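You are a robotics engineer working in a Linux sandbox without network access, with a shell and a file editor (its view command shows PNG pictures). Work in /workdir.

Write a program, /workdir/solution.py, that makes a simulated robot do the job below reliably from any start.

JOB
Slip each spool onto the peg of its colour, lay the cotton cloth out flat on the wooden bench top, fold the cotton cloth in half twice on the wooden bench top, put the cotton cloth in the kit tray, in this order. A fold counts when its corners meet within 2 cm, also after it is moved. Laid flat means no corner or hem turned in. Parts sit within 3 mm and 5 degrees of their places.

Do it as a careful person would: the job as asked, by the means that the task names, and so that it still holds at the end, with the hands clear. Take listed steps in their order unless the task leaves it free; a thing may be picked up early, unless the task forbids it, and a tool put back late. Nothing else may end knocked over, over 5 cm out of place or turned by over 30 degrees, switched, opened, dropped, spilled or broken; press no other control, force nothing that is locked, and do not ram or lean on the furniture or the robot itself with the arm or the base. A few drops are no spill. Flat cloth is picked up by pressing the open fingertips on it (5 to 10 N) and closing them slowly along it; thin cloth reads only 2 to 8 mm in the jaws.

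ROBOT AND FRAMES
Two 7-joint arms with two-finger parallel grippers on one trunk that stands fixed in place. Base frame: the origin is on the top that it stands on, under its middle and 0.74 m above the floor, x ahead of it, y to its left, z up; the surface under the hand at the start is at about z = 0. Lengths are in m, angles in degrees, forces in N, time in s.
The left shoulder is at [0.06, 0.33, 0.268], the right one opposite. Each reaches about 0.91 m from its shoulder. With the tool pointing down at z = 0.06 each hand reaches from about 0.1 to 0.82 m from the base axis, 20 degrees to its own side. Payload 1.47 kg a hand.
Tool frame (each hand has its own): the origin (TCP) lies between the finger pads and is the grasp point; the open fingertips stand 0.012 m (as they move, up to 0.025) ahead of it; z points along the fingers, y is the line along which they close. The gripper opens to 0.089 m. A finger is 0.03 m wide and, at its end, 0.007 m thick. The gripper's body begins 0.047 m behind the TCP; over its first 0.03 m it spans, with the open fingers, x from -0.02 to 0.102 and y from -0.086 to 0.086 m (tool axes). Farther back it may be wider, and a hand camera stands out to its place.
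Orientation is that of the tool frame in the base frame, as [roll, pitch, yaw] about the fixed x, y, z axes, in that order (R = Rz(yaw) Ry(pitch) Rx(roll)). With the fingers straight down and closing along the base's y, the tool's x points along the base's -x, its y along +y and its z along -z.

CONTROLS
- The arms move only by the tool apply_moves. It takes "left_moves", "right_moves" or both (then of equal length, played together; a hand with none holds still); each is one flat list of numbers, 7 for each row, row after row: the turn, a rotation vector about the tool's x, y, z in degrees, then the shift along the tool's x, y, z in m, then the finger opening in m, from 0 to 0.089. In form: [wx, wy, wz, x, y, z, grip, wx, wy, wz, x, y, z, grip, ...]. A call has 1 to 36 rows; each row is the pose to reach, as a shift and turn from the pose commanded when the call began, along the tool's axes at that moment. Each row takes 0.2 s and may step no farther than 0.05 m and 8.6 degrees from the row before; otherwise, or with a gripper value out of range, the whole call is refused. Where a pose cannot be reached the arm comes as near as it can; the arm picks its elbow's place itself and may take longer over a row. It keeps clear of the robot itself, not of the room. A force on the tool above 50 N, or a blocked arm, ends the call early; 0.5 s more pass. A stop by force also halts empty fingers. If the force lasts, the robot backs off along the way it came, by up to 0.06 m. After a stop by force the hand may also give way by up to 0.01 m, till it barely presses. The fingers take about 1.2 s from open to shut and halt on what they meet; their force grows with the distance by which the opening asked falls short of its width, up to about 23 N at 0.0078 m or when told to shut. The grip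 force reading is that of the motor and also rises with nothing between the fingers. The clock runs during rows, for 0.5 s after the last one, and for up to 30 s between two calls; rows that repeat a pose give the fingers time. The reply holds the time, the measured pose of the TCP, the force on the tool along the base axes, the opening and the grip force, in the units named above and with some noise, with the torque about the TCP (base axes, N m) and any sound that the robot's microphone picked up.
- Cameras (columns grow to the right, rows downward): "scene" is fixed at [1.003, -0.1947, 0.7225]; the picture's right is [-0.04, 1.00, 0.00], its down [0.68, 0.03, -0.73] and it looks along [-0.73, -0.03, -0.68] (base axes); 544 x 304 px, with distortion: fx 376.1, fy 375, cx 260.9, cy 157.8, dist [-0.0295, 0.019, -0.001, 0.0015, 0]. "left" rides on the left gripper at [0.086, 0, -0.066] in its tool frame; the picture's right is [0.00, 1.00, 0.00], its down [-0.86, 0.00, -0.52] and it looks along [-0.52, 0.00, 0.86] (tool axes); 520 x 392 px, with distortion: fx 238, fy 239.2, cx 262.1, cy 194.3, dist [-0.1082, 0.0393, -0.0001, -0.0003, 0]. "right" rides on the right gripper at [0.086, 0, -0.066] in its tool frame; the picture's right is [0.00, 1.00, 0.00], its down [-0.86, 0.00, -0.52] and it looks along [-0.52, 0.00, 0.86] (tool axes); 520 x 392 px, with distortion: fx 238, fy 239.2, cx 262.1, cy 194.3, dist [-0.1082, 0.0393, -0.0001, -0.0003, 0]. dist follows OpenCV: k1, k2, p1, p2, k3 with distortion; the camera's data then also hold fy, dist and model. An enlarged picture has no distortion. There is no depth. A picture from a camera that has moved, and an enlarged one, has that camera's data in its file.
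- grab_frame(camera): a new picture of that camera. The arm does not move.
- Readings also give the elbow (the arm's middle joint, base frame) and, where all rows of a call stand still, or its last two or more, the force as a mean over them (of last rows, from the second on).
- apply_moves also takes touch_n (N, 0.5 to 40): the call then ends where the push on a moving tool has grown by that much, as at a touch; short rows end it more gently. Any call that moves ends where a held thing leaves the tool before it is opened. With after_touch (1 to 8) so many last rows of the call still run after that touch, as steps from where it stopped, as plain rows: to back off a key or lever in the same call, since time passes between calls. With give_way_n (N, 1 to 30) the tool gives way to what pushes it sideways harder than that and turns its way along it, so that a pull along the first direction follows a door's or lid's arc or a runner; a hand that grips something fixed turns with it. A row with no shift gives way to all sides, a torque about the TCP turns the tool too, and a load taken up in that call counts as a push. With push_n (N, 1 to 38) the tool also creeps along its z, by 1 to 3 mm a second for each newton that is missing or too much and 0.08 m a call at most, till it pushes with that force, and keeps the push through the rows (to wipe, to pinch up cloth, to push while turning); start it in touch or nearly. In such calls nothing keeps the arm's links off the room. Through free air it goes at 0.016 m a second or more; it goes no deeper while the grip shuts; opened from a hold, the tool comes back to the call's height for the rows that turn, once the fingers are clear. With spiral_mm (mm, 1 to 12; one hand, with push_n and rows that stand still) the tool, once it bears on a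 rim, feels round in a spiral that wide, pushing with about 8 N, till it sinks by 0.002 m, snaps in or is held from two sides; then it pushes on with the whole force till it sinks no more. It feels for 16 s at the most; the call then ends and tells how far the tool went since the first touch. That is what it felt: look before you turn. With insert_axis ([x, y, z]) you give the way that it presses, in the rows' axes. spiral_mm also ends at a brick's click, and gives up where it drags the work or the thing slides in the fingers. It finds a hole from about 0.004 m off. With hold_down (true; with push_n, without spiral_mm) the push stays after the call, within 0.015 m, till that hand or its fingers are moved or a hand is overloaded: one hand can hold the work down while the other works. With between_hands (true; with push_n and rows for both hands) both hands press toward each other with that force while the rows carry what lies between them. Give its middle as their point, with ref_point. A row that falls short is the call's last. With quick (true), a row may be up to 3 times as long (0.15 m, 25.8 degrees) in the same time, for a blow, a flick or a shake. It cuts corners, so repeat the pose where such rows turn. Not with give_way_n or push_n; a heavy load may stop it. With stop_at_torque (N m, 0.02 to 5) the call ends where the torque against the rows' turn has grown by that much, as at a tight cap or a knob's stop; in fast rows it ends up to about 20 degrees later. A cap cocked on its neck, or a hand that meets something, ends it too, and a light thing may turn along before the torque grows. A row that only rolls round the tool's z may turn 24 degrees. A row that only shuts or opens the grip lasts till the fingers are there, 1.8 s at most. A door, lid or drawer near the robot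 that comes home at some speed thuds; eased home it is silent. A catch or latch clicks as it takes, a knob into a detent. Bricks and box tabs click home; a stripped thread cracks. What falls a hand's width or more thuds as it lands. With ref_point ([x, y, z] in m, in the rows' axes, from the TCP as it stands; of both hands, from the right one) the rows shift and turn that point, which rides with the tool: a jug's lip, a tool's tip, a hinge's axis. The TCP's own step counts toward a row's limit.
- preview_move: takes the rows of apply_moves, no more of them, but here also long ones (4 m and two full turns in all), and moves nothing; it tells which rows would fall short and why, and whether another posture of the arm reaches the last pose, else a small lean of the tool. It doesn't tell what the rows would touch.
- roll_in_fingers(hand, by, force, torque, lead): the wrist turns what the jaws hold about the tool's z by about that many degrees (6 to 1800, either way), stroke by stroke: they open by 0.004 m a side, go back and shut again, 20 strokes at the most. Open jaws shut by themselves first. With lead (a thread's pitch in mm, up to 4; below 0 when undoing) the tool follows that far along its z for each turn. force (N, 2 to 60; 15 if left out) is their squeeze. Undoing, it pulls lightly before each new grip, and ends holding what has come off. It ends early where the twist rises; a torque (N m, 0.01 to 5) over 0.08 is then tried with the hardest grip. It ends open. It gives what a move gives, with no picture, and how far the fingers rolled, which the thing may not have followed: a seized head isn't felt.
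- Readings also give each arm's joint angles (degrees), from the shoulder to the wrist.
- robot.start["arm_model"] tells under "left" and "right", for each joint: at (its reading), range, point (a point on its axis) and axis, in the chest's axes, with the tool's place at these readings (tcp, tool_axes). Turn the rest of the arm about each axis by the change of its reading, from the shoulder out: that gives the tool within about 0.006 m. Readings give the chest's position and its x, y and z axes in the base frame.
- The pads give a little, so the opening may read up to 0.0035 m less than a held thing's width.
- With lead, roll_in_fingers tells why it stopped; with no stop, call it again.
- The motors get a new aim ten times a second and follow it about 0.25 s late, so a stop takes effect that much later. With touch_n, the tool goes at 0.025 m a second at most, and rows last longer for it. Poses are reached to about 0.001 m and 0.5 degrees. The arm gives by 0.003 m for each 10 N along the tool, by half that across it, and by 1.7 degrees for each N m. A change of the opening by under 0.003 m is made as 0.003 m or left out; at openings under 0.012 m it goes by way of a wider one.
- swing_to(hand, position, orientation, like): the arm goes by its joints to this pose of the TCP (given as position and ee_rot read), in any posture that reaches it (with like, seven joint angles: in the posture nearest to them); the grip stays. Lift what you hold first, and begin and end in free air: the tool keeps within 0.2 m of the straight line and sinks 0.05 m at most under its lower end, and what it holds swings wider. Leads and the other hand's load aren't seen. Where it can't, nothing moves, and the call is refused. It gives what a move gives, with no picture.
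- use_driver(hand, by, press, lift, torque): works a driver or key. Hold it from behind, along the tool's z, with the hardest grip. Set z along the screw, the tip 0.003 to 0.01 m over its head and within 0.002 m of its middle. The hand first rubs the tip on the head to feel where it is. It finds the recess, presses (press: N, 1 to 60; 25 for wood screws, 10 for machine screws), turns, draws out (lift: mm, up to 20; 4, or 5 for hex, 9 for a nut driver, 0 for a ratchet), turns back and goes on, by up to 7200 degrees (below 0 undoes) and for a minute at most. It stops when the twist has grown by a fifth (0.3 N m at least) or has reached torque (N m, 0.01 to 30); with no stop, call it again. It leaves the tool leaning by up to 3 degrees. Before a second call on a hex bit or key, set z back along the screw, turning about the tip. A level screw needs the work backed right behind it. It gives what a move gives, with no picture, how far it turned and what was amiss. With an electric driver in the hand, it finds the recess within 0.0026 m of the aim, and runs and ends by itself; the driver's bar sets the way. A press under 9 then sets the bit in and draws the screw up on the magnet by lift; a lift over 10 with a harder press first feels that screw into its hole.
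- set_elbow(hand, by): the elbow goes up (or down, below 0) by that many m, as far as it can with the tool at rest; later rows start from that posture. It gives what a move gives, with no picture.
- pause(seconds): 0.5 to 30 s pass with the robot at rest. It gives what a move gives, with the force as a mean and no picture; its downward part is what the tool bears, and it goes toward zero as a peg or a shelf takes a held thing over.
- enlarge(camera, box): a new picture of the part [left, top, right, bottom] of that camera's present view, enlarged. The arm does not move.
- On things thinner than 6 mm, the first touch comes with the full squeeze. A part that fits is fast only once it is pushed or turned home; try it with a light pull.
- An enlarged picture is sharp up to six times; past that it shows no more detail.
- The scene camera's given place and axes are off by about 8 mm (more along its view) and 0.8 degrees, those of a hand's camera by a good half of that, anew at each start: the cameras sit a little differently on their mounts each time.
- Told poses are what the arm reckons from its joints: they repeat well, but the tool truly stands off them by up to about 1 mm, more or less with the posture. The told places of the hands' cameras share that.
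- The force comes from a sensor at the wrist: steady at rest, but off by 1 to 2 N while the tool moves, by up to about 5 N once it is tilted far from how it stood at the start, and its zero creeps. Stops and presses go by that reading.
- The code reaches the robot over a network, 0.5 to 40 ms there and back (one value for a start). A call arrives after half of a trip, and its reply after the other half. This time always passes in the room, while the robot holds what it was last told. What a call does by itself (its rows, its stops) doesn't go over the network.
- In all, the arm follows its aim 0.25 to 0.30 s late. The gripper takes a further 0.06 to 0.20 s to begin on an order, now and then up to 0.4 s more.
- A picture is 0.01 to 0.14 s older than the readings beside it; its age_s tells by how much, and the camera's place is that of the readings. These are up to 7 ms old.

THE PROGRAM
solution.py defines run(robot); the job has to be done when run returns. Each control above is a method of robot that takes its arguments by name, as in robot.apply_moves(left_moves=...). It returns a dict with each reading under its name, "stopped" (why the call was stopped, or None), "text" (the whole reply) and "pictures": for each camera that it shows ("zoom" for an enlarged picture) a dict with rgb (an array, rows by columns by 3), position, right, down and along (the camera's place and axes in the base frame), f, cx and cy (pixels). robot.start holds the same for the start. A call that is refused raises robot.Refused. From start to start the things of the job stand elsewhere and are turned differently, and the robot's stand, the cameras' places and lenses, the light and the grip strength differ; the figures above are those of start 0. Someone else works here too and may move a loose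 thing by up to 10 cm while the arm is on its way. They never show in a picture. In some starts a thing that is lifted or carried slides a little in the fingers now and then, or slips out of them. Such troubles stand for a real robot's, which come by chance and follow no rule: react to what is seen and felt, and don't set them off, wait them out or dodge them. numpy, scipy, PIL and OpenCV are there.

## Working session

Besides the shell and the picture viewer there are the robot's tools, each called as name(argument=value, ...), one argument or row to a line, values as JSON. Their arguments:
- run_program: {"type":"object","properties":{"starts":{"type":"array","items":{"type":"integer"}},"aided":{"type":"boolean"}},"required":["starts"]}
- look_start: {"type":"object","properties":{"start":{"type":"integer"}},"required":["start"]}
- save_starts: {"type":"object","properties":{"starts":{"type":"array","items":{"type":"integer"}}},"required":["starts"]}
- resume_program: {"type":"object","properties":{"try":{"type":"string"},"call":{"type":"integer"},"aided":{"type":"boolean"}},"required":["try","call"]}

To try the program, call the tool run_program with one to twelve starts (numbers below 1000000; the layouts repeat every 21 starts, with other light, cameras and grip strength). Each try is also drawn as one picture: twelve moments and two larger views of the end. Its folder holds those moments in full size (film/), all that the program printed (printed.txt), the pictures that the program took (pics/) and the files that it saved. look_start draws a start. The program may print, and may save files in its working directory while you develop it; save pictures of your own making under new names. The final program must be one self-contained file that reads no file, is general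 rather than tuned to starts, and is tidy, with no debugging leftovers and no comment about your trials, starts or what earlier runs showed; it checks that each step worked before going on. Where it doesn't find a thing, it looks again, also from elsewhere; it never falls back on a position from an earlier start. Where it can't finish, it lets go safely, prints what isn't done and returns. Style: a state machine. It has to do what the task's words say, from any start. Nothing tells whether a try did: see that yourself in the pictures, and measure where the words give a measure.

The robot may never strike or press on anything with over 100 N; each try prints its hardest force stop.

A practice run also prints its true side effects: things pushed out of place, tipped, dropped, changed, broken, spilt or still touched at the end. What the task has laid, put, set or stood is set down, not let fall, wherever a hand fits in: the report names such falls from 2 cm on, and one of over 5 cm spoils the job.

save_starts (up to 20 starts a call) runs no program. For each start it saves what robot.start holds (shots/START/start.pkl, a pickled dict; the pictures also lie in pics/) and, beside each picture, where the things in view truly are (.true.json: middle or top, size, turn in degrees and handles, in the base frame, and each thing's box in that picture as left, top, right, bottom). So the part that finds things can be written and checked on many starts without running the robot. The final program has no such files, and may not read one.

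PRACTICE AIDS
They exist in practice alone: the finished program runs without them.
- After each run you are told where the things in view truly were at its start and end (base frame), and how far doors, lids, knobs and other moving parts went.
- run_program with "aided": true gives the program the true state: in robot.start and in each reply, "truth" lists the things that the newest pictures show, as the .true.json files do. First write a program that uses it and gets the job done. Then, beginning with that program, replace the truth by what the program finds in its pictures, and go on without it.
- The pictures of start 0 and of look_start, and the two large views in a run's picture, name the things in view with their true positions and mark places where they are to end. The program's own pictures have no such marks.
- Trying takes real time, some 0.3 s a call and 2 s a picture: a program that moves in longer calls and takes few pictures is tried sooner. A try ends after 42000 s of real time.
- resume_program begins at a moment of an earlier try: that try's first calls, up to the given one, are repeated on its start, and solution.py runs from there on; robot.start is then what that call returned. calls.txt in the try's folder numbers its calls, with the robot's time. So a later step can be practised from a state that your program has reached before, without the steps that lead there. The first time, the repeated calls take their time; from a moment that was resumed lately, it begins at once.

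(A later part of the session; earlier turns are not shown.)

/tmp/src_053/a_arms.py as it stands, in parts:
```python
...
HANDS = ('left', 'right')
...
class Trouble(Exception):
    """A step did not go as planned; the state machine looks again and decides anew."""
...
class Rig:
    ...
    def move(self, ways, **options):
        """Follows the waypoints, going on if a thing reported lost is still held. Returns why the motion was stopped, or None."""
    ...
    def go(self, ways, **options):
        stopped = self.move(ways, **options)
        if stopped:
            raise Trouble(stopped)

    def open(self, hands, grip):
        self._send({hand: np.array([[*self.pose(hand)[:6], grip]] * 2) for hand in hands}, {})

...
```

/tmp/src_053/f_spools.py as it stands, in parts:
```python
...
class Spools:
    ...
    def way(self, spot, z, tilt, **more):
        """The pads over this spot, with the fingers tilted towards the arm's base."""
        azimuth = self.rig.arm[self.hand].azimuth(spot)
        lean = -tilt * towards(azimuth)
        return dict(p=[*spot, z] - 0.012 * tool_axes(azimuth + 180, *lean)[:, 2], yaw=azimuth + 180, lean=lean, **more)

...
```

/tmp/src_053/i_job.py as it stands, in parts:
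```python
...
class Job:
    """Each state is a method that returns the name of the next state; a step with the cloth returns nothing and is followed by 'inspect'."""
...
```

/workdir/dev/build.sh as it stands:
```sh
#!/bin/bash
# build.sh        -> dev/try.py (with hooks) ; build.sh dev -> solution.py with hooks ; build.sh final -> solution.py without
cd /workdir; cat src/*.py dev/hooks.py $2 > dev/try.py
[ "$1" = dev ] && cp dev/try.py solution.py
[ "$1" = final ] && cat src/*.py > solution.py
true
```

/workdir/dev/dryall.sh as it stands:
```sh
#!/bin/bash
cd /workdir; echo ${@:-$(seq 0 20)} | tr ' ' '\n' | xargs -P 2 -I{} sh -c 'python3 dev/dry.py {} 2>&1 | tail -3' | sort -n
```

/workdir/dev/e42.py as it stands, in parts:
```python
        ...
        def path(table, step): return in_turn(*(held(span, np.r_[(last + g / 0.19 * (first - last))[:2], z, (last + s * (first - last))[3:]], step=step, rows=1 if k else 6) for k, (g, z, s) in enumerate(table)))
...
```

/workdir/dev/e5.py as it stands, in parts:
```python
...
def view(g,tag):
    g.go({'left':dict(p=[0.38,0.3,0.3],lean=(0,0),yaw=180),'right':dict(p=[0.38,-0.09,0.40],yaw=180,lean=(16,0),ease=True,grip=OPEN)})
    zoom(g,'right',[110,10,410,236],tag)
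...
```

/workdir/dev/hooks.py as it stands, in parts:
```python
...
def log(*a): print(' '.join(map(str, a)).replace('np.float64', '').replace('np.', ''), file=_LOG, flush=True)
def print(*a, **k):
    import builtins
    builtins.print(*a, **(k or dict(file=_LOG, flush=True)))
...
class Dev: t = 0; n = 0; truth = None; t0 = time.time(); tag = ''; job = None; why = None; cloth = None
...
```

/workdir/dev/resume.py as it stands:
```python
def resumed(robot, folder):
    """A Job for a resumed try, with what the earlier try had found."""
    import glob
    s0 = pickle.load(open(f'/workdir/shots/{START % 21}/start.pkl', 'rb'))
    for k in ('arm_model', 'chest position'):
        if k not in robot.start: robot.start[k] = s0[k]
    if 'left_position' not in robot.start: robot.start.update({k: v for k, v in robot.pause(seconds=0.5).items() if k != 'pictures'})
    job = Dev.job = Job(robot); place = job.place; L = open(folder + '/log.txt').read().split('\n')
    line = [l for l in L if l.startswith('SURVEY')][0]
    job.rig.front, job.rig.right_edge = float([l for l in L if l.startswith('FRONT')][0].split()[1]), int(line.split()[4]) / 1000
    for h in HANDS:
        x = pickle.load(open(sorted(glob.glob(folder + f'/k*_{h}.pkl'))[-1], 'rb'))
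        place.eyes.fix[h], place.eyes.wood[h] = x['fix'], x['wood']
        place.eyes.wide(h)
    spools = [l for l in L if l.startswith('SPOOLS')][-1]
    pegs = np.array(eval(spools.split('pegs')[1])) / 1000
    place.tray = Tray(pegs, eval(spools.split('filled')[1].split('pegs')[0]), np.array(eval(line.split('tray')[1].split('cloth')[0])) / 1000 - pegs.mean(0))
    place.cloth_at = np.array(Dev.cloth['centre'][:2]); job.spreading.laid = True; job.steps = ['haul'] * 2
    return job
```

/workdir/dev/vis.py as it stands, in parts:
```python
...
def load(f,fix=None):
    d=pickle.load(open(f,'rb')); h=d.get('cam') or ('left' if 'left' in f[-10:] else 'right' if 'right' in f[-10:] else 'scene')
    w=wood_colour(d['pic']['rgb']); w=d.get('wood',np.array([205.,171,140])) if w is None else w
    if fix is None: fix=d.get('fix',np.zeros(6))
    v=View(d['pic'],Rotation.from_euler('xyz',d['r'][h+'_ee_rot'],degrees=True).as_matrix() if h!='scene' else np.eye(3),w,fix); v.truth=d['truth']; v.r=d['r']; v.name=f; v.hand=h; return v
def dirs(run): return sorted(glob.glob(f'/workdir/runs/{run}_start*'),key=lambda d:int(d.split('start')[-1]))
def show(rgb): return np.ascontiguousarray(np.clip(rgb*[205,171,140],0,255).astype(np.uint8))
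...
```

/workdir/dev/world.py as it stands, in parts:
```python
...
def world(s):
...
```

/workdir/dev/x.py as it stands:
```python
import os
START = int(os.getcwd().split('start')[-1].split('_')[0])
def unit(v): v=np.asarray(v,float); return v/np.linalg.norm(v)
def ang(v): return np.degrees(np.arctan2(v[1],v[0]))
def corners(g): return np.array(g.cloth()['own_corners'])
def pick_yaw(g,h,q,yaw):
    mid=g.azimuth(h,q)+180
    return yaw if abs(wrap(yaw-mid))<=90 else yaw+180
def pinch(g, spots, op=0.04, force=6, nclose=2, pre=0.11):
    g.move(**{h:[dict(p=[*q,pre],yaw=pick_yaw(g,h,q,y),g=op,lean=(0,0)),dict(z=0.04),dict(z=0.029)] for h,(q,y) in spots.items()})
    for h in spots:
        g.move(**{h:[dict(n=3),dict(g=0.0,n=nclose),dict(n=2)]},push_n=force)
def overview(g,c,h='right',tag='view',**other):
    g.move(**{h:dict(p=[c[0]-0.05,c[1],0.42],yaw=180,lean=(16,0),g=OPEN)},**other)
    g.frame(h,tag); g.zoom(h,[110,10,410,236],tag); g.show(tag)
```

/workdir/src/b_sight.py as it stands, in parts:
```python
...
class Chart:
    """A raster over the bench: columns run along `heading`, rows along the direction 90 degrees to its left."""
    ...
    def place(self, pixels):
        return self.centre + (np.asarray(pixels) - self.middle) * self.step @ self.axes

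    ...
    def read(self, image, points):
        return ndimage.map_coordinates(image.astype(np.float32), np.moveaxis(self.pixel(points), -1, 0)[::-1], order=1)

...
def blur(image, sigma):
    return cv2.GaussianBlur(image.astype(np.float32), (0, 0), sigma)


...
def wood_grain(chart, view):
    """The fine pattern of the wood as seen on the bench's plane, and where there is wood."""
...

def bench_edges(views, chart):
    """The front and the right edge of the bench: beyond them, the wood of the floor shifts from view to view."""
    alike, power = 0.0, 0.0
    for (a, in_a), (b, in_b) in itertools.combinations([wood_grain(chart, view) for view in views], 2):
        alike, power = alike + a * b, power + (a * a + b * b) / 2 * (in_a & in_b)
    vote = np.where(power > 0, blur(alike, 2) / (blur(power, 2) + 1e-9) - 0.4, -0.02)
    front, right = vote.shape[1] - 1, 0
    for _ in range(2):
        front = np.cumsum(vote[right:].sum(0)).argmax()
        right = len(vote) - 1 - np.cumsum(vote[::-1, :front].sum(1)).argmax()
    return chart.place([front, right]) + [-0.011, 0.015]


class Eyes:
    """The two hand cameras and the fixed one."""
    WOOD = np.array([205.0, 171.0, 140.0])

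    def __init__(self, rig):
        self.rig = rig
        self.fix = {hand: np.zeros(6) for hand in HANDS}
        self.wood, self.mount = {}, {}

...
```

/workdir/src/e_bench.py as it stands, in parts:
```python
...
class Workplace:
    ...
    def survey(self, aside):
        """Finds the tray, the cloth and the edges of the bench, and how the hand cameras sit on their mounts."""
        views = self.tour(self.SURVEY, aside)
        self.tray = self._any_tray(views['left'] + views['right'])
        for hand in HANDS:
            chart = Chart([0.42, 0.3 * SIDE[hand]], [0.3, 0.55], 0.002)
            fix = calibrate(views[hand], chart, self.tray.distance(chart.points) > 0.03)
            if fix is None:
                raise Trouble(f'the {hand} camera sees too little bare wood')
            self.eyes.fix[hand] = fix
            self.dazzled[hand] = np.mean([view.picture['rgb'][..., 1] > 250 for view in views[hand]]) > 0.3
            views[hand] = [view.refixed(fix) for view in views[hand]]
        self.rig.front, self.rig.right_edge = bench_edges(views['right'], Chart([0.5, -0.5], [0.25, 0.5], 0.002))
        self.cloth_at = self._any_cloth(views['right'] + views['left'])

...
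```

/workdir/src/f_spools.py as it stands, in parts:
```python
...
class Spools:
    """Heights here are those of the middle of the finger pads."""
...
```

View /workdir/dev/v.png

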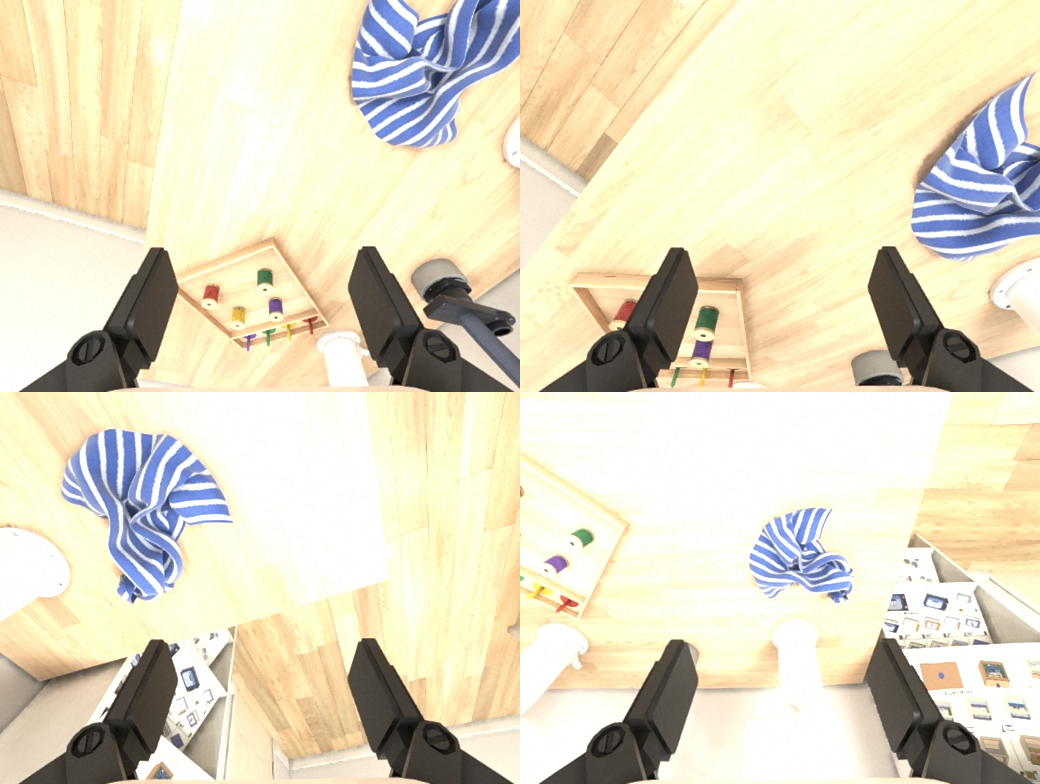

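```bash
cd /workdir; python3 - <<'E'
p='/workdir/src/b_sight.py'; s=open(p).read()
old=s[s.index("def bench_edges"):s.index("class Eyes:")]
new='''def bench_edges(views, chart):
    """The front and the right edge of the bench: beyond them, the wood of the floor shifts from view to view."""
    alike, power = 0.0, 0.0
    for own in views.values():
        for (a, in_a), (b, in_b) in itertools.combinations([wood_grain(chart, view) for view in own], 2):
            alike, power = alike + a * b, power + (a * a + b * b) / 2 * (in_a & in_b)
    vote = np.where(power > 0, blur(alike, 2) / (blur(power, 2) + 1e-9) - 0.4, -0.02)
    within = vote[::-1].cumsum(0).cumsum(1)[::-1]
    return chart.points.reshape(-1, 2)[within.argmax()] + [-0.011, 0.015]


'''
s=s.replace(old,new); open(p,'w').write(s)
p='/workdir/src/e_bench.py'; s=open(p).read()
s=s.replace("bench_edges(views['right'], Chart([0.5, -0.5], [0.25, 0.5], 0.002))","bench_edges(views, Chart([0.5, -0.3], [0.25, 0.7], 0.002))"); open(p,'w').write(s)
E
cat > /tmp/edge_t.py <<'E'
import sys; sys.path.insert(0,'/workdir/dev')
from vis import *
from world import world
out=[]
for d in [x for r in sys.argv[1:] for x in (dirs(r) if len(r)==3 else ['/workdir/runs/'+r])]:
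    n=int(d.split('start')[-1]); w=world(n%21); V={}
    try:
      line=[l for l in open(d+'/log.txt') if l.startswith('SURVEY')][0]; F=eval(line[line.index('{'):])
    except Exception: continue
    for h in HANDS:
        fs=sorted(glob.glob(f'{d}/k*_survey_{h}.pkl'))[:4]; fix=np.r_[np.array(F[h][0])/1000,np.radians(F[h][1])]
        V[h]=[load(f,fix) for f in fs]
    if not V['left']: continue
    out.append((n,*((bench_edges(V,Chart([0.5,-0.3],[0.25,0.7],0.002))-[w['front'],w['right']])*1000).round().astype(int).tolist()))
print(out)
E
python3 /tmp/edge_t.py 053 052 051 050 049 048 047 046 045 044
```

```text
[(111, 5, 1), (132, 1, 5), (141, 4, 7), (143, 4, 1), (150, 4, -5), (152, 2, 3), (162, 4, 5), (171, 0, 3), (174, 1, -1), (175, -2, 11), (177, 0, 1), (183, 2, 9), (172, 1, 3), (174, 3, 1), (177, 0, 1), (178, 1, 7), (180, 0, -17), (181, 0, 1), (183, 0, 7), (184, 0, 9), (186, -2, 3), (187, -2, 5), (189, -1, -1), (152, 2, 3), (155, 3, -1), (156, 2, -1), (157, 5, 3), (158, 4, 1), (160, -2, 3), (162, 4, 5), (163, 0, 5), (164, 0, 5), (165, 0, 3), (168, -1, 1), (171, 0, 3), (148, 0, 3), (149, 0, 3), (151, 1, 1), (152, 4, 3), (153, 5, 3), (154, 0, 3), (159, 2, -17), (161, 2, 3), (166, 2, 5), (168, -3, 1), (171, 0, 3), (314, 0, 3), (63, 1, 1), (101, 0, 7), (134, 3, 1), (135, 2, 5), (136, -1, 5), (137, 2, 3), (139, 0, 5), (141, 4, 7), (142, -2, 5), (143, 2, 1), (144, 4, 3), (147, -1, 3)]
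```

```bash
cd /workdir; sed -n 150,364p src/g_cloth.py
```

```text
    Let go there, the hem falls open by its own weight; then the cloth is slid back onto the bench.
    """
    TAUT = 0.327
    BEYOND = 0.023
    DEPTH = SIZE + 0.014
    THIN = 0.04

    def __init__(self, rig, place, fingers):
        self.rig, self.place, self.fingers = rig, place, fingers
        self.laid = self.drawn = False
        self.area, self.stale = 0.0, 0
        self.dice = np.random.default_rng(0)

    def lanes(self):
        return self.place.lanes(self.DEPTH, SIZE / 2)

    def home(self):
        return np.array([self.rig.front - self.DEPTH / 2, self.lanes()[0]])

    def expect_layers(self):
        """After a fold that failed, the corners of the outline are several layers thick, so a fresh grip comes first."""
        self.area, self.stale = SIZE ** 2, 4

    @staticmethod
    def spot(corner, first):
        """The spot for the first or the second corner of a hem."""
        bisector, turn = bearing(corner.inward + corner.onward), 45 if first else -45
        inset = 0.014 if corner.clean > 0.4 else 0.022
        return Spot(corner.place + inset * towards(bisector - turn) + (Fingers.JAWS / 2 + 0.005) * towards(bisector + turn),
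                    bisector + turn + 180, 0.005 * towards(bisector), Fingers.JAWS)

    def top_layer(self, cloth):
        """Two spots some way apart within the outline, for light pinches that take only what lies on top."""
        inner = cloth.inner(0.022)
        axis = np.linalg.eigh(np.cov(cloth.outline.T))[1][:, 1]
        for turn in (0, 40, -40) if len(inner) else ():
            along, aside = towards(bearing(axis) + turn), self.dice.uniform(-0.06, 0.06)
            places = [inner[np.linalg.norm(inner - cloth.centre - aside * perp(along) - k * along, axis=1).argmin()] for k in (-0.115, 0.115)]
            yield [Spot(place, bearing(along) - 90, 0.004 * unit(cloth.centre - place), self.THIN) for place in places]

    def choices(self, cloth):
        """Pairs of spots to hang the cloth from, as (worth, first, second), the best first.

        A nearly flat cloth is taken by its worst corners. The longer it has not opened up, the more a fresh grip is worth.
        """
        def sideways(a, b):
            forward, sideward = perp(unit(a.place - b.place))
            return 0.3 * self.laid * (abs(sideward) - max(forward, 0))

        nearly = cloth.area > (0.85 if self.stale else 0.96) * SIZE ** 2
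        hems = nearly and cloth.flawed_hems() or cloth.hems()
        pairs = [(worth + sideways(a, b), self.spot(a, True), self.spot(b, False)) for worth, a, b in hems]
        if self.stale and not nearly:
            pairs += [(1 + 0.6 * self.stale, *spots) for spots in self.top_layer(cloth)]
        return sorted((pair for pair in pairs if max(spot.place[0] for spot in pair[1:]) < self.rig.front - 0.005), key=lambda pair: -pair[0])

    def spread(self, cloth, skip):
        """Lays the cloth by the likeliest pair of spots; if both hands cannot get at it, draws one corner nearer."""
        self.stale = 0 if cloth.area > self.area + 0.01 else self.stale + 1
        self.area = cloth.area
        pairs = self.choices(cloth)
        for worth, a, b in pairs[skip:7]:
            if self.drawn or self.laid or skip or worth > pairs[0][0] - 0.25:
                if dist(a.place, b.place) > 0.15 and any(self.lay_by(*share) for share in self.shares(a, b)):
                    self.stale = -1 if a.jaws == self.THIN else self.stale
                    return
        home, pulls = self.home(), []
        for _, a, b in sorted(cloth.hems(), key=lambda hem: -hem[0])[:1]:
            ends = self.shares(a, b)[0][1]
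            for hand in sorted(HANDS, key=lambda h: -self.awkward(h, ends[h].place)):
                pulls.append((ends[hand], ends[hand] is a, home + [-0.02, 0.14 * SIDE[hand]]))
        pulls += [(corner, True, home) for corner in sorted(cloth.corners(), key=lambda corner: -corner.clean)]
        pulls.sort(key=lambda pull: unit(pull[2] - pull[0].place) @ unit(pull[0].place - cloth.centre) < -0.1)
        if not any(self.draw(*pull) for pull in pulls if pull[0].place[0] < self.rig.front):
            raise Trouble('no corner of the cloth is in reach')

    def awkward(self, hand, place):
        return self.place.strain(hand, place, 0.26, 0.6) + self.place.strain(OTHER[hand], place, 0.28, np.inf)

    @staticmethod
    def shares(a, b):
        """The ways to share out the ends of a hem between the hands, each with the heading that the hem then faces."""
        leftwards = unit(b.place - a.place)[1]
        ways = [(leftwards + 0.35, 0, dict(left=b, right=a)), (-leftwards - 0.35, 180, dict(left=a, right=b))]
        return [way[1:] for way in sorted(ways, key=lambda way: -way[0]) if way[0] > -0.95]

    def hoist(self, ways, middle, span, yaws):
        """From these pinches up into the hang, turning the line between the hands on the way."""
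        tips = {h: np.array(ways[h]['tip'][:2]) for h in HANDS}
        heading = 90 + wrap(bearing(tips['left'] - tips['right']) - 90)
        first, last = np.array([*middle_of(tips), heading, dist(*tips.values())]), np.array([*middle, 90, span])
        steps = [{h: dict(z=0.1, grip=0.0, ease=True) for h in HANDS}]
        for share in np.linspace(0, 1, 3 + int(abs(heading - 90) / 40))[1:]:
            x, y, turned, apart = first + share * (last - first)
            own = {h: yaws[h] - (1 - share) * wrap(yaws[h] + heading - ways[h]['yaw']) for h in HANDS}
            steps.append(abreast(np.array([x, y]), turned, apart, 0.1 + 0.275 * share ** 0.6, own, lean=(0, 0), ease=True))
        return in_turn(*steps)

    def lay_by(self, facing, spots):
        """Lays the cloth by these two spots. Returns whether the hands could get at them.

        Only a cloth that hangs wide and long is let go past the edge: a bunched one could pull itself off the bench.
        """
        rig, fingers = self.rig, self.fingers
        span = np.clip(dist(spots['left'].place, spots['right'].place) - 0.008, 0.155, 0.29)
        grips = {h: fingers.grips(h, spot.place, spot.outward, spot.jaws, (0, 25, -25)) for h, spot in spots.items()}
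        stretch = {'left': dict(by=[0, 0.345 - span, 0], ease=True)}
        off = both(dict(grip=0.03, rows=3), dict(by=[0.012, 0, 0.035], step=0.015), dict(z=0.11, ease=True))
        for ways, lane in ((ways, lane) for ways in itertools.islice(fingers.stances(grips), 14) for lane in self.lanes()[:7:3]):
            yaws = {h: ways[h]['yaw'] + facing - spots[h].outward - 90 for h in HANDS}
            hang = self.hoist(ways, [rig.front - 0.27, lane + (span - self.TAUT) / 2], span, yaws)
            stages = fingers.descent(ways), hang, stretch, self.lay_path(lane, yaws, self.TAUT, self.BEYOND), off
            if rig.reach(fingers.hover(ways), *stages):
                break
        else:
            return False
        fingers.pinch(ways, {h: spot.deeper for h, spot in spots.items()})
        fingers.carry(hang)
        for force in (1.2, 2.5):
            if span < 0.3:
                rig.move({'left': dict(by=[0, 0.345 - span, 0], ease=True)}, touch_n=force)
                span = dist(rig.position('left'), rig.position('right'))
        depths = self.depths(span, yaws)
        ample = span * np.median(depths) > 0.65 * SIZE ** 2 or span > 0.32 and self.area > 0.55 * SIZE ** 2
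        ends = (self.BEYOND, -0.07) if ample else (-0.07, -0.12)
        paths = [self.lay_path(lane, yaws, span - 0.003, beyond, lean, depths.max(), nearest)
                 for beyond in ends for nearest in np.linspace(rig.front - self.DEPTH, 0.285, 4) for lean in (22, 10)]
        fingers.carry(next((path for path in paths if rig.can(path, off)), paths[0]))
        rig.move(off)
        self.place.cloth_at, self.laid, self.drawn = np.array([rig.front - 0.15, lane]), True, False
        return True

    def depths(self, span, yaws):
        """How far down the held cloth hangs, from hand to hand. If the fixed camera sees it edge on, it is first turned towards that camera."""
        def turned(angle):
            centre = middle[:2] + [span / 2 * abs(towards(angle)[1]), 0]
            return abreast(centre, 90 + angle, span - 0.004, 0.375, yaws, lean=(0, 0), step=0.02, ease=True)

        rig, view = self.rig, self.place.eyes.scene()
        middle = middle_of({h: rig.position(h) for h in HANDS})
        aside = bearing(view.position - middle)
        for angle in np.copysign((40, 30, 20), aside) if 60 < abs(aside) < 125 else ():
            if rig.can(turned(angle), turned(0)):
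                self.fingers.carry(in_turn(turned(angle), dict.fromkeys(HANDS, dict(rows=8))))
                view = self.place.eyes.scene()
                break
        return hanging_depths(view, *(rig.position(h) + fingertips(rig.pose(h)) for h in HANDS))

    def lay_path(self, lane, yaws, span, beyond, lean=22, depth=SIZE, nearest=0.285):
        """From the hang down onto the bench, till the fingertips are this far beyond its front edge.

        The lowest hem touches down as far back as it can, so that it trails and is not buried under the rest.
        """
        def at(x, z, lean, **more):
            return abreast(np.array([x, lane]), 90, span, z, yaws, lean=(lean, 0), ease=True, **more)

        end = self.rig.front + beyond - 0.009
        start, top = max(end - 0.345, nearest), np.clip(depth + 0.04, 0.2, 0.365)
        return in_turn(at(start, top, 0, step=0.025), at(start, top, 0, rows=6), at(start + 0.02, top - 0.03, 0, step=0.02),
                       at(start + 0.07, top - 0.06, 0, step=0.025), at(end - 0.03, 0.075, lean, step=0.035), at(end, 0.032, lean, step=0.015))

    def draw(self, corner, first, target):
        """Draws a corner towards the target with one hand."""
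        rig, fingers = self.rig, self.fingers
        inward = unit(corner.inward + corner.onward)
        spots = [self.spot(corner, first)[:2], self.spot(corner, not first)[:2], (corner.place + 0.03 * inward, bearing(inward) + 90)]
        t = unit(target - corner.place)
        end = corner.place + t * np.clip(0.6 * dist(target, corner.place), 0.1, 0.28)
        turn = np.clip(wrap(bearing(t) - bearing(-inward)), -50, 50)
        options = [(grip.cost + 0.5 * rank, hand, grip.way) for rank, spot in enumerate(spots) for hand in HANDS for grip in fingers.grips(hand, *spot)]
        for (_, hand, way), share in itertools.product(sorted(options, key=lambda option: option[0]), (1, 0)):
            yaw = way['yaw'] + share * turn
            path = {hand: [dict(z=0.07, grip=0.0, step=0.02, ease=True),
                           dict(p=[*(end - 0.04 * t), 0.07], yaw=yaw, lean=(0, 0), step=0.025, ease=True),
                           dict(p=[*end, 0.031], step=0.02, ease=True)]}
            if self.place.alone(hand, fingers.hover({hand: way})[hand], fingers.descent({hand: way}), path):
                fingers.pinch({hand: way}, {hand: 0.005 * inward})
                rig.go(path)
                rig.move({hand: [dict(grip=0.025, rows=2), dict(z=0.11, ease=True)]})
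                self.place.cloth_at, self.laid, self.drawn = (self.place.cloth_at + end) / 2, False, True
                return True
        return False

    def hauls(self, cloth):
        """How far each of the rear corners has to go back for the whole cloth to fit on the bench."""
        ahead = np.array([cloth.outline[np.argmax(cloth.outline @ [-1, SIDE[h]]), 0] for h in HANDS]) - self.rig.front + self.DEPTH
        return dict(zip(HANDS, ahead if np.ptp(ahead) < 0.04 else [ahead.mean()] * 2))

    def haul(self, cloth):
        """Slides a cloth that hangs over the front edge back onto the bench, by its rear corners."""
        rig, shifts = self.rig, self.hauls(cloth)
        extra = max(0.015 - min(shifts.values()), 0)
        for inset, turn in itertools.product((0.025, 0.045), (0, 60, -60)):
            inner, ways, paths = cloth.inner(inset), {}, {}
            for h in HANDS if len(inner) else ():
                spot, by = inner[np.argmax(inner @ [-1, SIDE[h]])], [-shifts[h] - extra, 0.002 * SIDE[h]]
                yaw = rig.arm[h].azimuth(spot) + 180 + SIDE[h] * turn
                leans = [rig.arm[h].ease(np.array([*place, 0.03, yaw, 0, 0, 0]), 21)[4:6] for place in (spot, spot + by)]
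                ways[h] = dict(tip=[*spot, 0.008], yaw=yaw, lean=max(leans, key=np.linalg.norm), grip=0.012)
                paths[h] = [dict(by=[*by, 0], step=0.008)]
            if ways and any(self.fingers.slide({h: ways[h] for h in hands}, {h: paths[h] for h in hands})
                            for hands in [HANDS] + [[h] for h in HANDS] * (inset > 0.03 and turn < 0)):
                self.place.cloth_at = self.place.cloth_at - [sum(shifts.values()) / 4, 0]
                return
        raise Trouble('the rear of the cloth is out of reach')

    def smooth(self, corners, singly):
        """Strokes the curl out of the corners, if possible two at a time. Those of the shorter diagonal are drawn apart, to square the cloth."""
        long, short = sorted((corners[::2], corners[1::2]), key=lambda ends: -dist(*ends))
        for ends, pull in ((long, 0.0), (short, min(0.7 * (dist(*long) - dist(*short)) + 0.002, 0.012))):
            ends = sorted(ends, key=lambda corner: -corner[1])
            if singly or not self.fingers.stroke(dict(zip(HANDS, ends)), corners.mean(0), pull):
                for corner in ends:
                    any(self.fingers.stroke({hand: corner}, corners.mean(0)) for hand in HANDS[::-1])
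```

```bash
cd /workdir; cat > /tmp/x3.py <<'E'
MAX_REAL = 4200
if START < 21:
    STOP_AT = ('feel_edge',); Job.LIMITS['mount_spools'] = 24
    _rng = np.random.default_rng(START); Dev.drops = 0
    _slip = Spools.slip_on
    def _slip2(self, peg, tilt):
        if Dev.drops < 3 and _rng.random() < 0.6 and type(self.rig.robot).__name__ != 'Fake':
            Dev.drops += 1; t = self.place.tray
            self.rig.go({self.hand: self.way(peg + _rng.uniform(-0.025, 0.025) * t.along + _rng.uniform(-0.008, 0.025) * t.across, self.CARRY - 0.004, tilt)})
            self.rig.move({self.hand: dict(grip=0.056, rows=6)}); log('DROPPED on purpose'); raise Trouble('test')
        return _slip(self, peg, tilt)
    Spools.slip_on = _slip2
E
dev/build.sh x /tmp/x.py; TOPPLE=30 dev/dryall.sh 0 3 5 7 9 11 2>&1 | cut -c1-400; grep -h "LIFT_OUT\|STAND_UP\|TAKE_TOP" /tmp/start{0,3,5,7,9,11}/log.txt
```

```text
0 VMMMME.Sd.S.h.m.1.b.2.r.b.T.F sim 402.9 cpu 19 The job is done.
3 VMMMME.Sd.S.h.m.1.b.2.r.b.T.F sim 378.6 cpu 18 The job is done.
5 VMMMME.Sd.S.h.m.1.b.2.r.b.T.F sim 389.0 cpu 19 The job is done.
7 VMMMME.S.h.m.1.b.2.r.b.T.F sim 369.5 cpu 19 The job is done.
9 VMMMME.S.h.m.1.b.2.r.b.T.F sim 359.1 cpu 18 The job is done.
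11 VMMMME.Sd.S.h.m.1.b.2.r.b.T.F sim 375.3 cpu 18 The job is done.
TAKE_TOPPLED (28, [476, -4], (30, 120), [-150.0, -24.0, -14.0], [])
STAND_UP ([475, -4], [])
TAKE_TOPPLED (28, [385, 354], (30, 120), [30.0, 24.0, 14.0], [])
STAND_UP ([385, 353], [])
TAKE_TOPPLED (28, [328, 376], (30, 120), [-150.0, -24.0, -14.0], [])
STAND_UP ([327, 376], [])
TAKE_TOPPLED (28, [311, 200], (30, 120), [30.0, 24.0, 14.0], [])
STAND_UP ([312, 200], [])
TAKE_TOPPLED (28, [459, 352], (30, 120), [30.0, 24.0, 14.0], [])
STAND_UP ([458, 352], [])
TAKE_TOPPLED (20, [402, 391], (30, 120), [30.0, 17.0, 10.0], [])
STAND_UP ([402, 391], [])
```

```bash
cd /workdir; dev/build.sh dev /tmp/x3.py; python3 -m py_compile solution.py
```

```text
(no output)
```

run_program(
  starts=[175,143,1,2,4,6,8,10,12,14,16,18],
  aided=true,
)

```text
start 175: the program ran to its end; ended at 406 s after 214 calls; force stops 0; side effects: none; picture: runs/054_start175/film.png
truly, at the start (base frame, m): twine spool middle [0.463, 0.205, 0.027], turned -132.0 degrees; twine spool middle [0.382, 0.264, 0.027], turned -132.0 degrees; twine spool middle [0.369, 0.114, 0.027], turned -132.0 degrees; twine spool middle [0.311, 0.2, 0.027], turned -132.0 degrees; cotton cloth middle [0.285, -0.361, 0.022], its own corners [[0.199, -0.453, 0.001], [0.303, -0.394, 0.001], [0.412, -0.392, 0.008], [0.206, -0.273, 0.001]], 29% lying open; wooden bench top top [0.218, 0.13, 0.0], turned 90.0 degrees; kit tray top [0.38, 0.199, 0.006], turned 48.0 degrees; kit tray middle [0.356, 0.22, 0.025], turned 48.0 degrees
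truly, at the end (base frame, m): twine spool middle [0.203, 0.237, 0.027], turned -137.0 degrees; twine spool middle [0.243, 0.282, 0.027], turned -135.0 degrees; twine spool middle [0.283, 0.327, 0.027], turned -99.0 degrees; twine spool middle [0.323, 0.372, 0.027], turned -96.0 degrees; cotton cloth middle [0.363, 0.22, 0.009], its own corners [[0.352, 0.343, 0.008], [0.356, 0.336, 0.007], [0.358, 0.334, 0.007], [0.355, 0.34, 0.009]], 26% lying open; wooden bench top top [0.218, 0.13, 0.0], turned 90.0 degrees; kit tray top [0.381, 0.199, 0.006], turned 48.0 degrees; kit tray middle [0.357, 0.22, 0.025], turned 48.0 degrees

start 143: the program ran to its end; ended at 462 s after 251 calls; force stops 0; side effects: none; picture: runs/054_start143/film.png
truly, at the start (base frame, m): twine spool middle [0.265, 0.216, 0.027], turned 93.0 degrees; twine spool middle [0.364, 0.23, 0.027], turned 93.0 degrees; twine spool middle [0.269, 0.346, 0.027], turned 93.0 degrees; twine spool middle [0.37, 0.326, 0.027], turned 93.0 degrees; cotton cloth middle [0.297, -0.401, 0.023], its own corners [[0.195, -0.486, 0.018], [0.284, -0.458, 0.036], [0.349, -0.481, 0.003], [0.255, -0.304, 0.001]], 23% lying open; wooden bench top top [0.218, 0.13, 0.0], turned 90.0 degrees; kit tray top [0.321, 0.279, 0.006], turned -88.0 degrees; kit tray middle [0.352, 0.28, 0.025], turned -88.0 degrees
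truly, at the end (base frame, m): twine spool middle [0.477, 0.373, 0.027], turned 127.0 degrees; twine spool middle [0.479, 0.313, 0.027], turned 108.0 degrees; twine spool middle [0.481, 0.253, 0.027], turned 78.0 degrees; twine spool middle [0.483, 0.193, 0.027], turned 76.0 degrees; cotton cloth middle [0.31, 0.273, 0.009], its own corners [[0.223, 0.354, 0.009], [0.224, 0.353, 0.007], [0.221, 0.351, 0.008], [0.225, 0.356, 0.008]], 26% lying open; wooden bench top top [0.218, 0.13, 0.0], turned 90.0 degrees; kit tray top [0.322, 0.277, 0.006], turned -88.0 degrees; kit tray middle [0.353, 0.279, 0.025], turned -88.0 degrees

start 1: the program ran to its end; ended at 288 s after 213 calls; force stops 0; side effects: none; picture: runs/054_start1/film.png
truly, at the start (base frame, m): twine spool middle [0.298, 0.312, 0.027], turned 86.0 degrees; twine spool middle [0.398, 0.315, 0.027], turned 86.0 degrees; twine spool middle [0.316, 0.441, 0.027], turned 86.0 degrees; twine spool middle [0.414, 0.41, 0.027], turned 86.0 degrees; cotton cloth middle [0.325, -0.259, 0.025], its own corners [[0.236, -0.337, 0.003], [0.325, -0.317, 0.025], [0.4, -0.356, 0.001], [0.31, -0.148, 0.001]], 26% lying open; wooden bench top top [0.218, 0.23, 0.0], turned 90.0 degrees; kit tray top [0.36, 0.368, 0.006], turned -94.0 degrees; kit tray middle [0.391, 0.366, 0.025], turned -94.0 degrees
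truly, at the end (base frame, m): twine spool middle [0.505, 0.43, 0.041], turned 112.0 degrees; twine spool middle [0.53, 0.403, 0.027], turned 89.0 degrees; twine spool middle [0.59, 0.33, 0.021], turned 172.0 degrees; twine spool middle [0.51, 0.266, 0.027], turned 66.0 degrees; cotton cloth middle [0.325, -0.259, 0.025], its own corners [[0.236, -0.337, 0.003], [0.325, -0.317, 0.025], [0.4, -0.356, 0.001], [0.31, -0.148, 0.001]], 26% lying open; wooden bench top top [0.218, 0.23, 0.0], turned 90.0 degrees; kit tray top [0.357, 0.366, 0.006], turned -94.0 degrees; kit tray middle [0.389, 0.364, 0.025], turned -94.0 degrees

start 2: the program ran to its end; ended at 791 s after 558 calls; force stops 0; side effects: none; picture: runs/054_start2/film.png
truly, at the start (base frame, m): twine spool middle [0.406, 0.414, 0.027], turned -5.0 degrees; twine spool middle [0.407, 0.313, 0.027], turned -5.0 degrees; twine spool middle [0.535, 0.392, 0.027], turned -5.0 degrees; twine spool middle [0.501, 0.295, 0.027], turned -5.0 degrees; cotton cloth middle [0.31, -0.317, 0.024], its own corners [[0.234, -0.409, 0.004], [0.303, -0.358, 0.022], [0.433, -0.393, 0.01], [0.286, -0.225, 0.001]], 25% lying open; wooden bench top top [0.218, 0.18, 0.0], turned 90.0 degrees; kit tray top [0.461, 0.35, 0.006], turned 175.0 degrees; kit tray middle [0.458, 0.319, 0.025], turned 175.0 degrees
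truly, at the end (base frame, m): twine spool middle [0.505, 0.196, 0.027], turned -14.0 degrees; twine spool middle [0.461, 0.351, 0.027], turned -12.0 degrees; twine spool middle [0.417, 0.196, 0.027], turned -33.0 degrees; twine spool middle [0.357, 0.201, 0.027], turned -72.0 degrees; cotton cloth middle [0.31, -0.317, 0.024], its own corners [[0.234, -0.409, 0.004], [0.303, -0.358, 0.022], [0.433, -0.393, 0.01], [0.286, -0.225, 0.001]], 25% lying open; wooden bench top top [0.218, 0.18, 0.0], turned 90.0 degrees; kit tray top [0.461, 0.35, 0.006], turned 175.0 degrees; kit tray middle [0.458, 0.319, 0.025], turned 175.0 degrees

start 4: the program ran to its end; ended at 324 s after 266 calls; force stops 0; side effects: none; picture: runs/054_start4/film.png
truly, at the start (base frame, m): twine spool middle [0.316, 0.304, 0.027], turned 78.0 degrees; twine spool middle [0.416, 0.292, 0.027], turned 78.0 degrees; twine spool middle [0.354, 0.428, 0.027], turned 78.0 degrees; twine spool middle [0.446, 0.383, 0.027], turned 78.0 degrees; cotton cloth middle [0.267, -0.302, 0.022], its own corners [[0.166, -0.359, 0.002], [0.271, -0.348, 0.001], [0.346, -0.41, 0.001], [0.275, -0.192, 0.001]], 29% lying open; kit tray top [0.386, 0.35, 0.006], turned -102.0 degrees; kit tray middle [0.417, 0.343, 0.025], turned -102.0 degrees
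truly, at the end (base frame, m): twine spool middle [0.56, 0.4, 0.027], turned 91.0 degrees; twine spool middle [0.547, 0.343, 0.027], turned 85.0 degrees; twine spool middle [0.554, 0.306, 0.036], turned 47.0 degrees; twine spool middle [0.533, 0.244, 0.027], turned 64.0 degrees; cotton cloth middle [0.267, -0.302, 0.022], its own corners [[0.166, -0.359, 0.002], [0.271, -0.348, 0.001], [0.346, -0.41, 0.001], [0.275, -0.192, 0.001]], 29% lying open; wooden bench top top [0.217, 0.18, 0.0], turned 90.0 degrees; kit tray top [0.386, 0.348, 0.006], turned -103.0 degrees; kit tray middle [0.416, 0.341, 0.025], turned -103.0 degrees

start 6: the program ran to its end; ended at 259 s after 172 calls; force stops 0; side effects: none; picture: runs/054_start6/film.png
truly, at the start (base frame, m): twine spool middle [0.376, 0.237, 0.027], turned 150.0 degrees; twine spool middle [0.416, 0.329, 0.027], turned 150.0 degrees; twine spool middle [0.268, 0.31, 0.027], turned 150.0 degrees; twine spool middle [0.339, 0.385, 0.027], turned 150.0 degrees; cotton cloth middle [0.23, -0.342, 0.025], its own corners [[0.204, -0.465, 0.001], [0.276, -0.387, 0.001], [0.287, -0.361, 0.003], [0.178, -0.259, 0.001]], 24% lying open; wooden bench top top [0.167, 0.18, 0.0], turned 90.0 degrees; kit tray top [0.352, 0.318, 0.006], turned -30.0 degrees; kit tray middle [0.368, 0.345, 0.025], turned -30.0 degrees
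truly, at the end (base frame, m): twine spool middle [0.364, 0.5, 0.027], turned -170.0 degrees; twine spool middle [0.411, 0.463, 0.027], turned 163.0 degrees; twine spool middle [0.459, 0.428, 0.027], turned -87.0 degrees; twine spool middle [0.508, 0.392, 0.027], turned 137.0 degrees; cotton cloth middle [0.23, -0.342, 0.025], its own corners [[0.204, -0.465, 0.001], [0.276, -0.387, 0.001], [0.287, -0.361, 0.003], [0.178, -0.259, 0.001]], 24% lying open; wooden bench top top [0.167, 0.18, 0.0], turned 90.0 degrees; kit tray top [0.34, 0.319, 0.006], turned -37.0 degrees; kit tray middle [0.359, 0.344, 0.025], turned -37.0 degrees

start 8: the program ran to its end; ended at 204 s after 135 calls; force stops 0; side effects: none; picture: runs/054_start8/film.png
truly, at the start (base frame, m): twine spool middle [0.391, 0.236, 0.027], turned 159.0 degrees; twine spool middle [0.418, 0.333, 0.027], turned 159.0 degrees; twine spool middle [0.274, 0.293, 0.027], turned 159.0 degrees; twine spool middle [0.333, 0.377, 0.027], turned 159.0 degrees; cotton cloth middle [0.264, -0.358, 0.026], its own corners [[0.221, -0.457, 0.001], [0.3, -0.385, 0.001], [0.396, -0.385, 0.001], [0.187, -0.276, 0.001]], 27% lying open; wooden bench top top [0.217, 0.18, 0.0], turned 90.0 degrees; kit tray top [0.356, 0.313, 0.006], turned -22.0 degrees; kit tray middle [0.368, 0.342, 0.025], turned -22.0 degrees
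truly, at the end (base frame, m): twine spool middle [0.336, 0.484, 0.027], turned 104.0 degrees; twine spool middle [0.392, 0.462, 0.027], turned -179.0 degrees; twine spool middle [0.447, 0.44, 0.027], turned -170.0 degrees; twine spool middle [0.504, 0.418, 0.027], turned 161.0 degrees; cotton cloth middle [0.264, -0.358, 0.026], its own corners [[0.221, -0.457, 0.001], [0.3, -0.385, 0.001], [0.396, -0.385, 0.001], [0.187, -0.276, 0.001]], 27% lying open; wooden bench top top [0.217, 0.18, 0.0], turned 90.0 degrees; kit tray top [0.362, 0.304, 0.006], turned -21.0 degrees; kit tray middle [0.373, 0.333, 0.025], turned -21.0 degrees

start 10: the program ran to its end; ended at 289 s after 219 calls; force stops 0; side effects: none; picture: runs/054_start10/film.png
truly, at the start (base frame, m): twine spool middle [0.357, 0.366, 0.027], turned -21.0 degrees; twine spool middle [0.331, 0.269, 0.027], turned -21.0 degrees; twine spool middle [0.475, 0.311, 0.027], turned -21.0 degrees; twine spool middle [0.416, 0.226, 0.027], turned -21.0 degrees; cotton cloth middle [0.227, -0.374, 0.025], its own corners [[0.157, -0.471, 0.001], [0.246, -0.443, 0.018], [0.344, -0.434, 0.002], [0.171, -0.297, 0.001]], 24% lying open; kit tray top [0.392, 0.29, 0.006], turned 159.0 degrees; kit tray middle [0.381, 0.261, 0.025], turned 159.0 degrees
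truly, at the end (base frame, m): twine spool middle [0.391, 0.128, 0.027], turned -68.0 degrees; twine spool middle [0.351, 0.131, 0.027], turned -44.0 degrees; twine spool middle [0.318, 0.14, 0.023], turned -16.0 degrees; twine spool middle [0.264, 0.163, 0.023], turned -102.0 degrees; cotton cloth middle [0.227, -0.374, 0.025], its own corners [[0.157, -0.471, 0.001], [0.246, -0.443, 0.018], [0.344, -0.434, 0.002], [0.171, -0.297, 0.001]], 24% lying open; wooden bench top top [0.218, 0.13, 0.0], turned 90.0 degrees; kit tray top [0.383, 0.29, 0.006], turned 158.0 degrees; kit tray middle [0.371, 0.261, 0.025], turned 158.0 degrees

start 12: the program ran to its end; ended at 179 s after 131 calls; force stops 0; side effects: none; picture: runs/054_start12/film.png
truly, at the start (base frame, m): twine spool middle [0.453, 0.334, 0.027], turned -102.0 degrees; twine spool middle [0.353, 0.344, 0.027], turned -102.0 degrees; twine spool middle [0.417, 0.208, 0.027], turned -102.0 degrees; twine spool middle [0.324, 0.253, 0.027], turned -102.0 degrees; cotton cloth middle [0.312, -0.343, 0.026], its own corners [[0.224, -0.427, 0.013], [0.313, -0.405, 0.001], [0.407, -0.431, 0.004], [0.303, -0.241, 0.001]], 24% lying open; kit tray top [0.384, 0.287, 0.006], turned 78.0 degrees; kit tray middle [0.353, 0.293, 0.025], turned 78.0 degrees
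truly, at the end (base frame, m): twine spool middle [0.453, 0.334, 0.027], turned -102.0 degrees; twine spool middle [0.212, 0.269, 0.027], turned -127.0 degrees; twine spool middle [0.417, 0.208, 0.027], turned -102.0 degrees; twine spool middle [0.254, 0.433, 0.04], turned -25.0 degrees; cotton cloth middle [0.312, -0.343, 0.026], its own corners [[0.224, -0.427, 0.013], [0.313, -0.405, 0.001], [0.407, -0.431, 0.004], [0.303, -0.241, 0.001]], 24% lying open; wooden bench top top [0.218, 0.18, 0.0], turned 90.0 degrees; kit tray top [0.384, 0.287, 0.006], turned 78.0 degrees; kit tray middle [0.353, 0.293, 0.025], turned 78.0 degrees

start 14: the program ran to its end; ended at 279 s after 189 calls; force stops 0; side effects: none; picture: runs/054_start14/film.png
truly, at the start (base frame, m): twine spool middle [0.331, 0.387, 0.027], turned 12.0 degrees; twine spool middle [0.361, 0.292, 0.027], turned 12.0 degrees; twine spool middle [0.46, 0.405, 0.027], turned 12.0 degrees; twine spool middle [0.456, 0.302, 0.027], turned 12.0 degrees; cotton cloth middle [0.286, -0.321, 0.022], its own corners [[0.246, -0.44, 0.001], [0.325, -0.354, 0.001], [0.424, -0.346, 0.023], [0.196, -0.218, 0.001]], 28% lying open; wooden bench top top [0.218, 0.13, 0.0], turned 90.0 degrees; kit tray top [0.401, 0.343, 0.006], turned -168.0 degrees; kit tray middle [0.408, 0.312, 0.025], turned -168.0 degrees
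truly, at the end (base frame, m): twine spool middle [0.524, 0.205, 0.027], turned -15.0 degrees; twine spool middle [0.465, 0.192, 0.027], turned 0.0 degrees; twine spool middle [0.406, 0.18, 0.027], turned -20.0 degrees; twine spool middle [0.347, 0.168, 0.027], turned -17.0 degrees; cotton cloth middle [0.286, -0.321, 0.022], its own corners [[0.246, -0.44, 0.001], [0.325, -0.354, 0.001], [0.424, -0.346, 0.023], [0.196, -0.218, 0.001]], 28% lying open; wooden bench top top [0.218, 0.13, 0.0], turned 90.0 degrees; kit tray top [0.402, 0.341, 0.006], turned -168.0 degrees; kit tray middle [0.409, 0.311, 0.025], turned -168.0 degrees

start 16: the program ran to its end; ended at 294 s after 195 calls; force stops 2, the hardest at 73 N; side effects: none; picture: runs/054_start16/film.png
truly, at the start (base frame, m): twine spool middle [0.522, 0.371, 0.027], turned -109.0 degrees; twine spool middle [0.424, 0.394, 0.027], turned -109.0 degrees; twine spool middle [0.469, 0.251, 0.027], turned -109.0 degrees; twine spool middle [0.383, 0.308, 0.027], turned -109.0 degrees; cotton cloth middle [0.28, -0.369, 0.024], its own corners [[0.223, -0.485, 0.004], [0.303, -0.405, 0.005], [0.37, -0.404, 0.027], [0.203, -0.293, 0.001]], 26% lying open; kit tray top [0.447, 0.334, 0.006], turned 71.0 degrees; kit tray middle [0.417, 0.344, 0.025], turned 71.0 degrees
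truly, at the end (base frame, m): twine spool middle [0.513, 0.401, 0.027], turned -101.0 degrees; twine spool middle [0.395, 0.412, 0.023], turned 104.0 degrees; twine spool middle [0.28, 0.379, 0.029], turned 155.0 degrees; twine spool middle [0.351, 0.35, 0.027], turned -98.0 degrees; cotton cloth middle [0.28, -0.369, 0.024], its own corners [[0.223, -0.485, 0.004], [0.303, -0.405, 0.005], [0.37, -0.404, 0.027], [0.203, -0.293, 0.001]], 26% lying open; wooden bench top top [0.217, 0.18, 0.0], turned 90.0 degrees; kit tray top [0.444, 0.35, 0.006], turned 78.0 degrees; kit tray middle [0.413, 0.356, 0.025], turned 78.0 degrees

start 18: the program ran to its end; ended at 231 s after 158 calls; force stops 0; side effects: none; picture: runs/054_start18/film.png
truly, at the start (base frame, m): twine spool middle [0.365, 0.255, 0.027], turned 91.0 degrees; twine spool middle [0.465, 0.266, 0.027], turned 91.0 degrees; twine spool middle [0.373, 0.385, 0.027], turned 91.0 degrees; twine spool middle [0.473, 0.361, 0.027], turned 91.0 degrees; cotton cloth middle [0.3, -0.35, 0.021], its own corners [[0.192, -0.432, 0.012], [0.308, -0.413, 0.025], [0.425, -0.452, 0.001], [0.263, -0.254, 0.001]], 30% lying open; wooden bench top top [0.218, 0.18, 0.0], turned 90.0 degrees; kit tray top [0.423, 0.315, 0.006], turned -89.0 degrees; kit tray middle [0.454, 0.316, 0.025], turned -89.0 degrees
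truly, at the end (base frame, m): twine spool middle [0.581, 0.408, 0.027], turned 113.0 degrees; twine spool middle [0.49, 0.25, 0.023], turned -101.0 degrees; twine spool middle [0.607, 0.281, 0.04], turned 69.0 degrees; twine spool middle [0.571, 0.245, 0.027], turned 76.0 degrees; cotton cloth middle [0.3, -0.35, 0.021], its own corners [[0.192, -0.432, 0.012], [0.308, -0.413, 0.025], [0.425, -0.452, 0.001], [0.263, -0.254, 0.001]], 30% lying open; wooden bench top top [0.218, 0.18, 0.0], turned 90.0 degrees; kit tray top [0.424, 0.316, 0.006], turned -89.0 degrees; kit tray middle [0.455, 0.316, 0.025], turned -89.0 degrees
```

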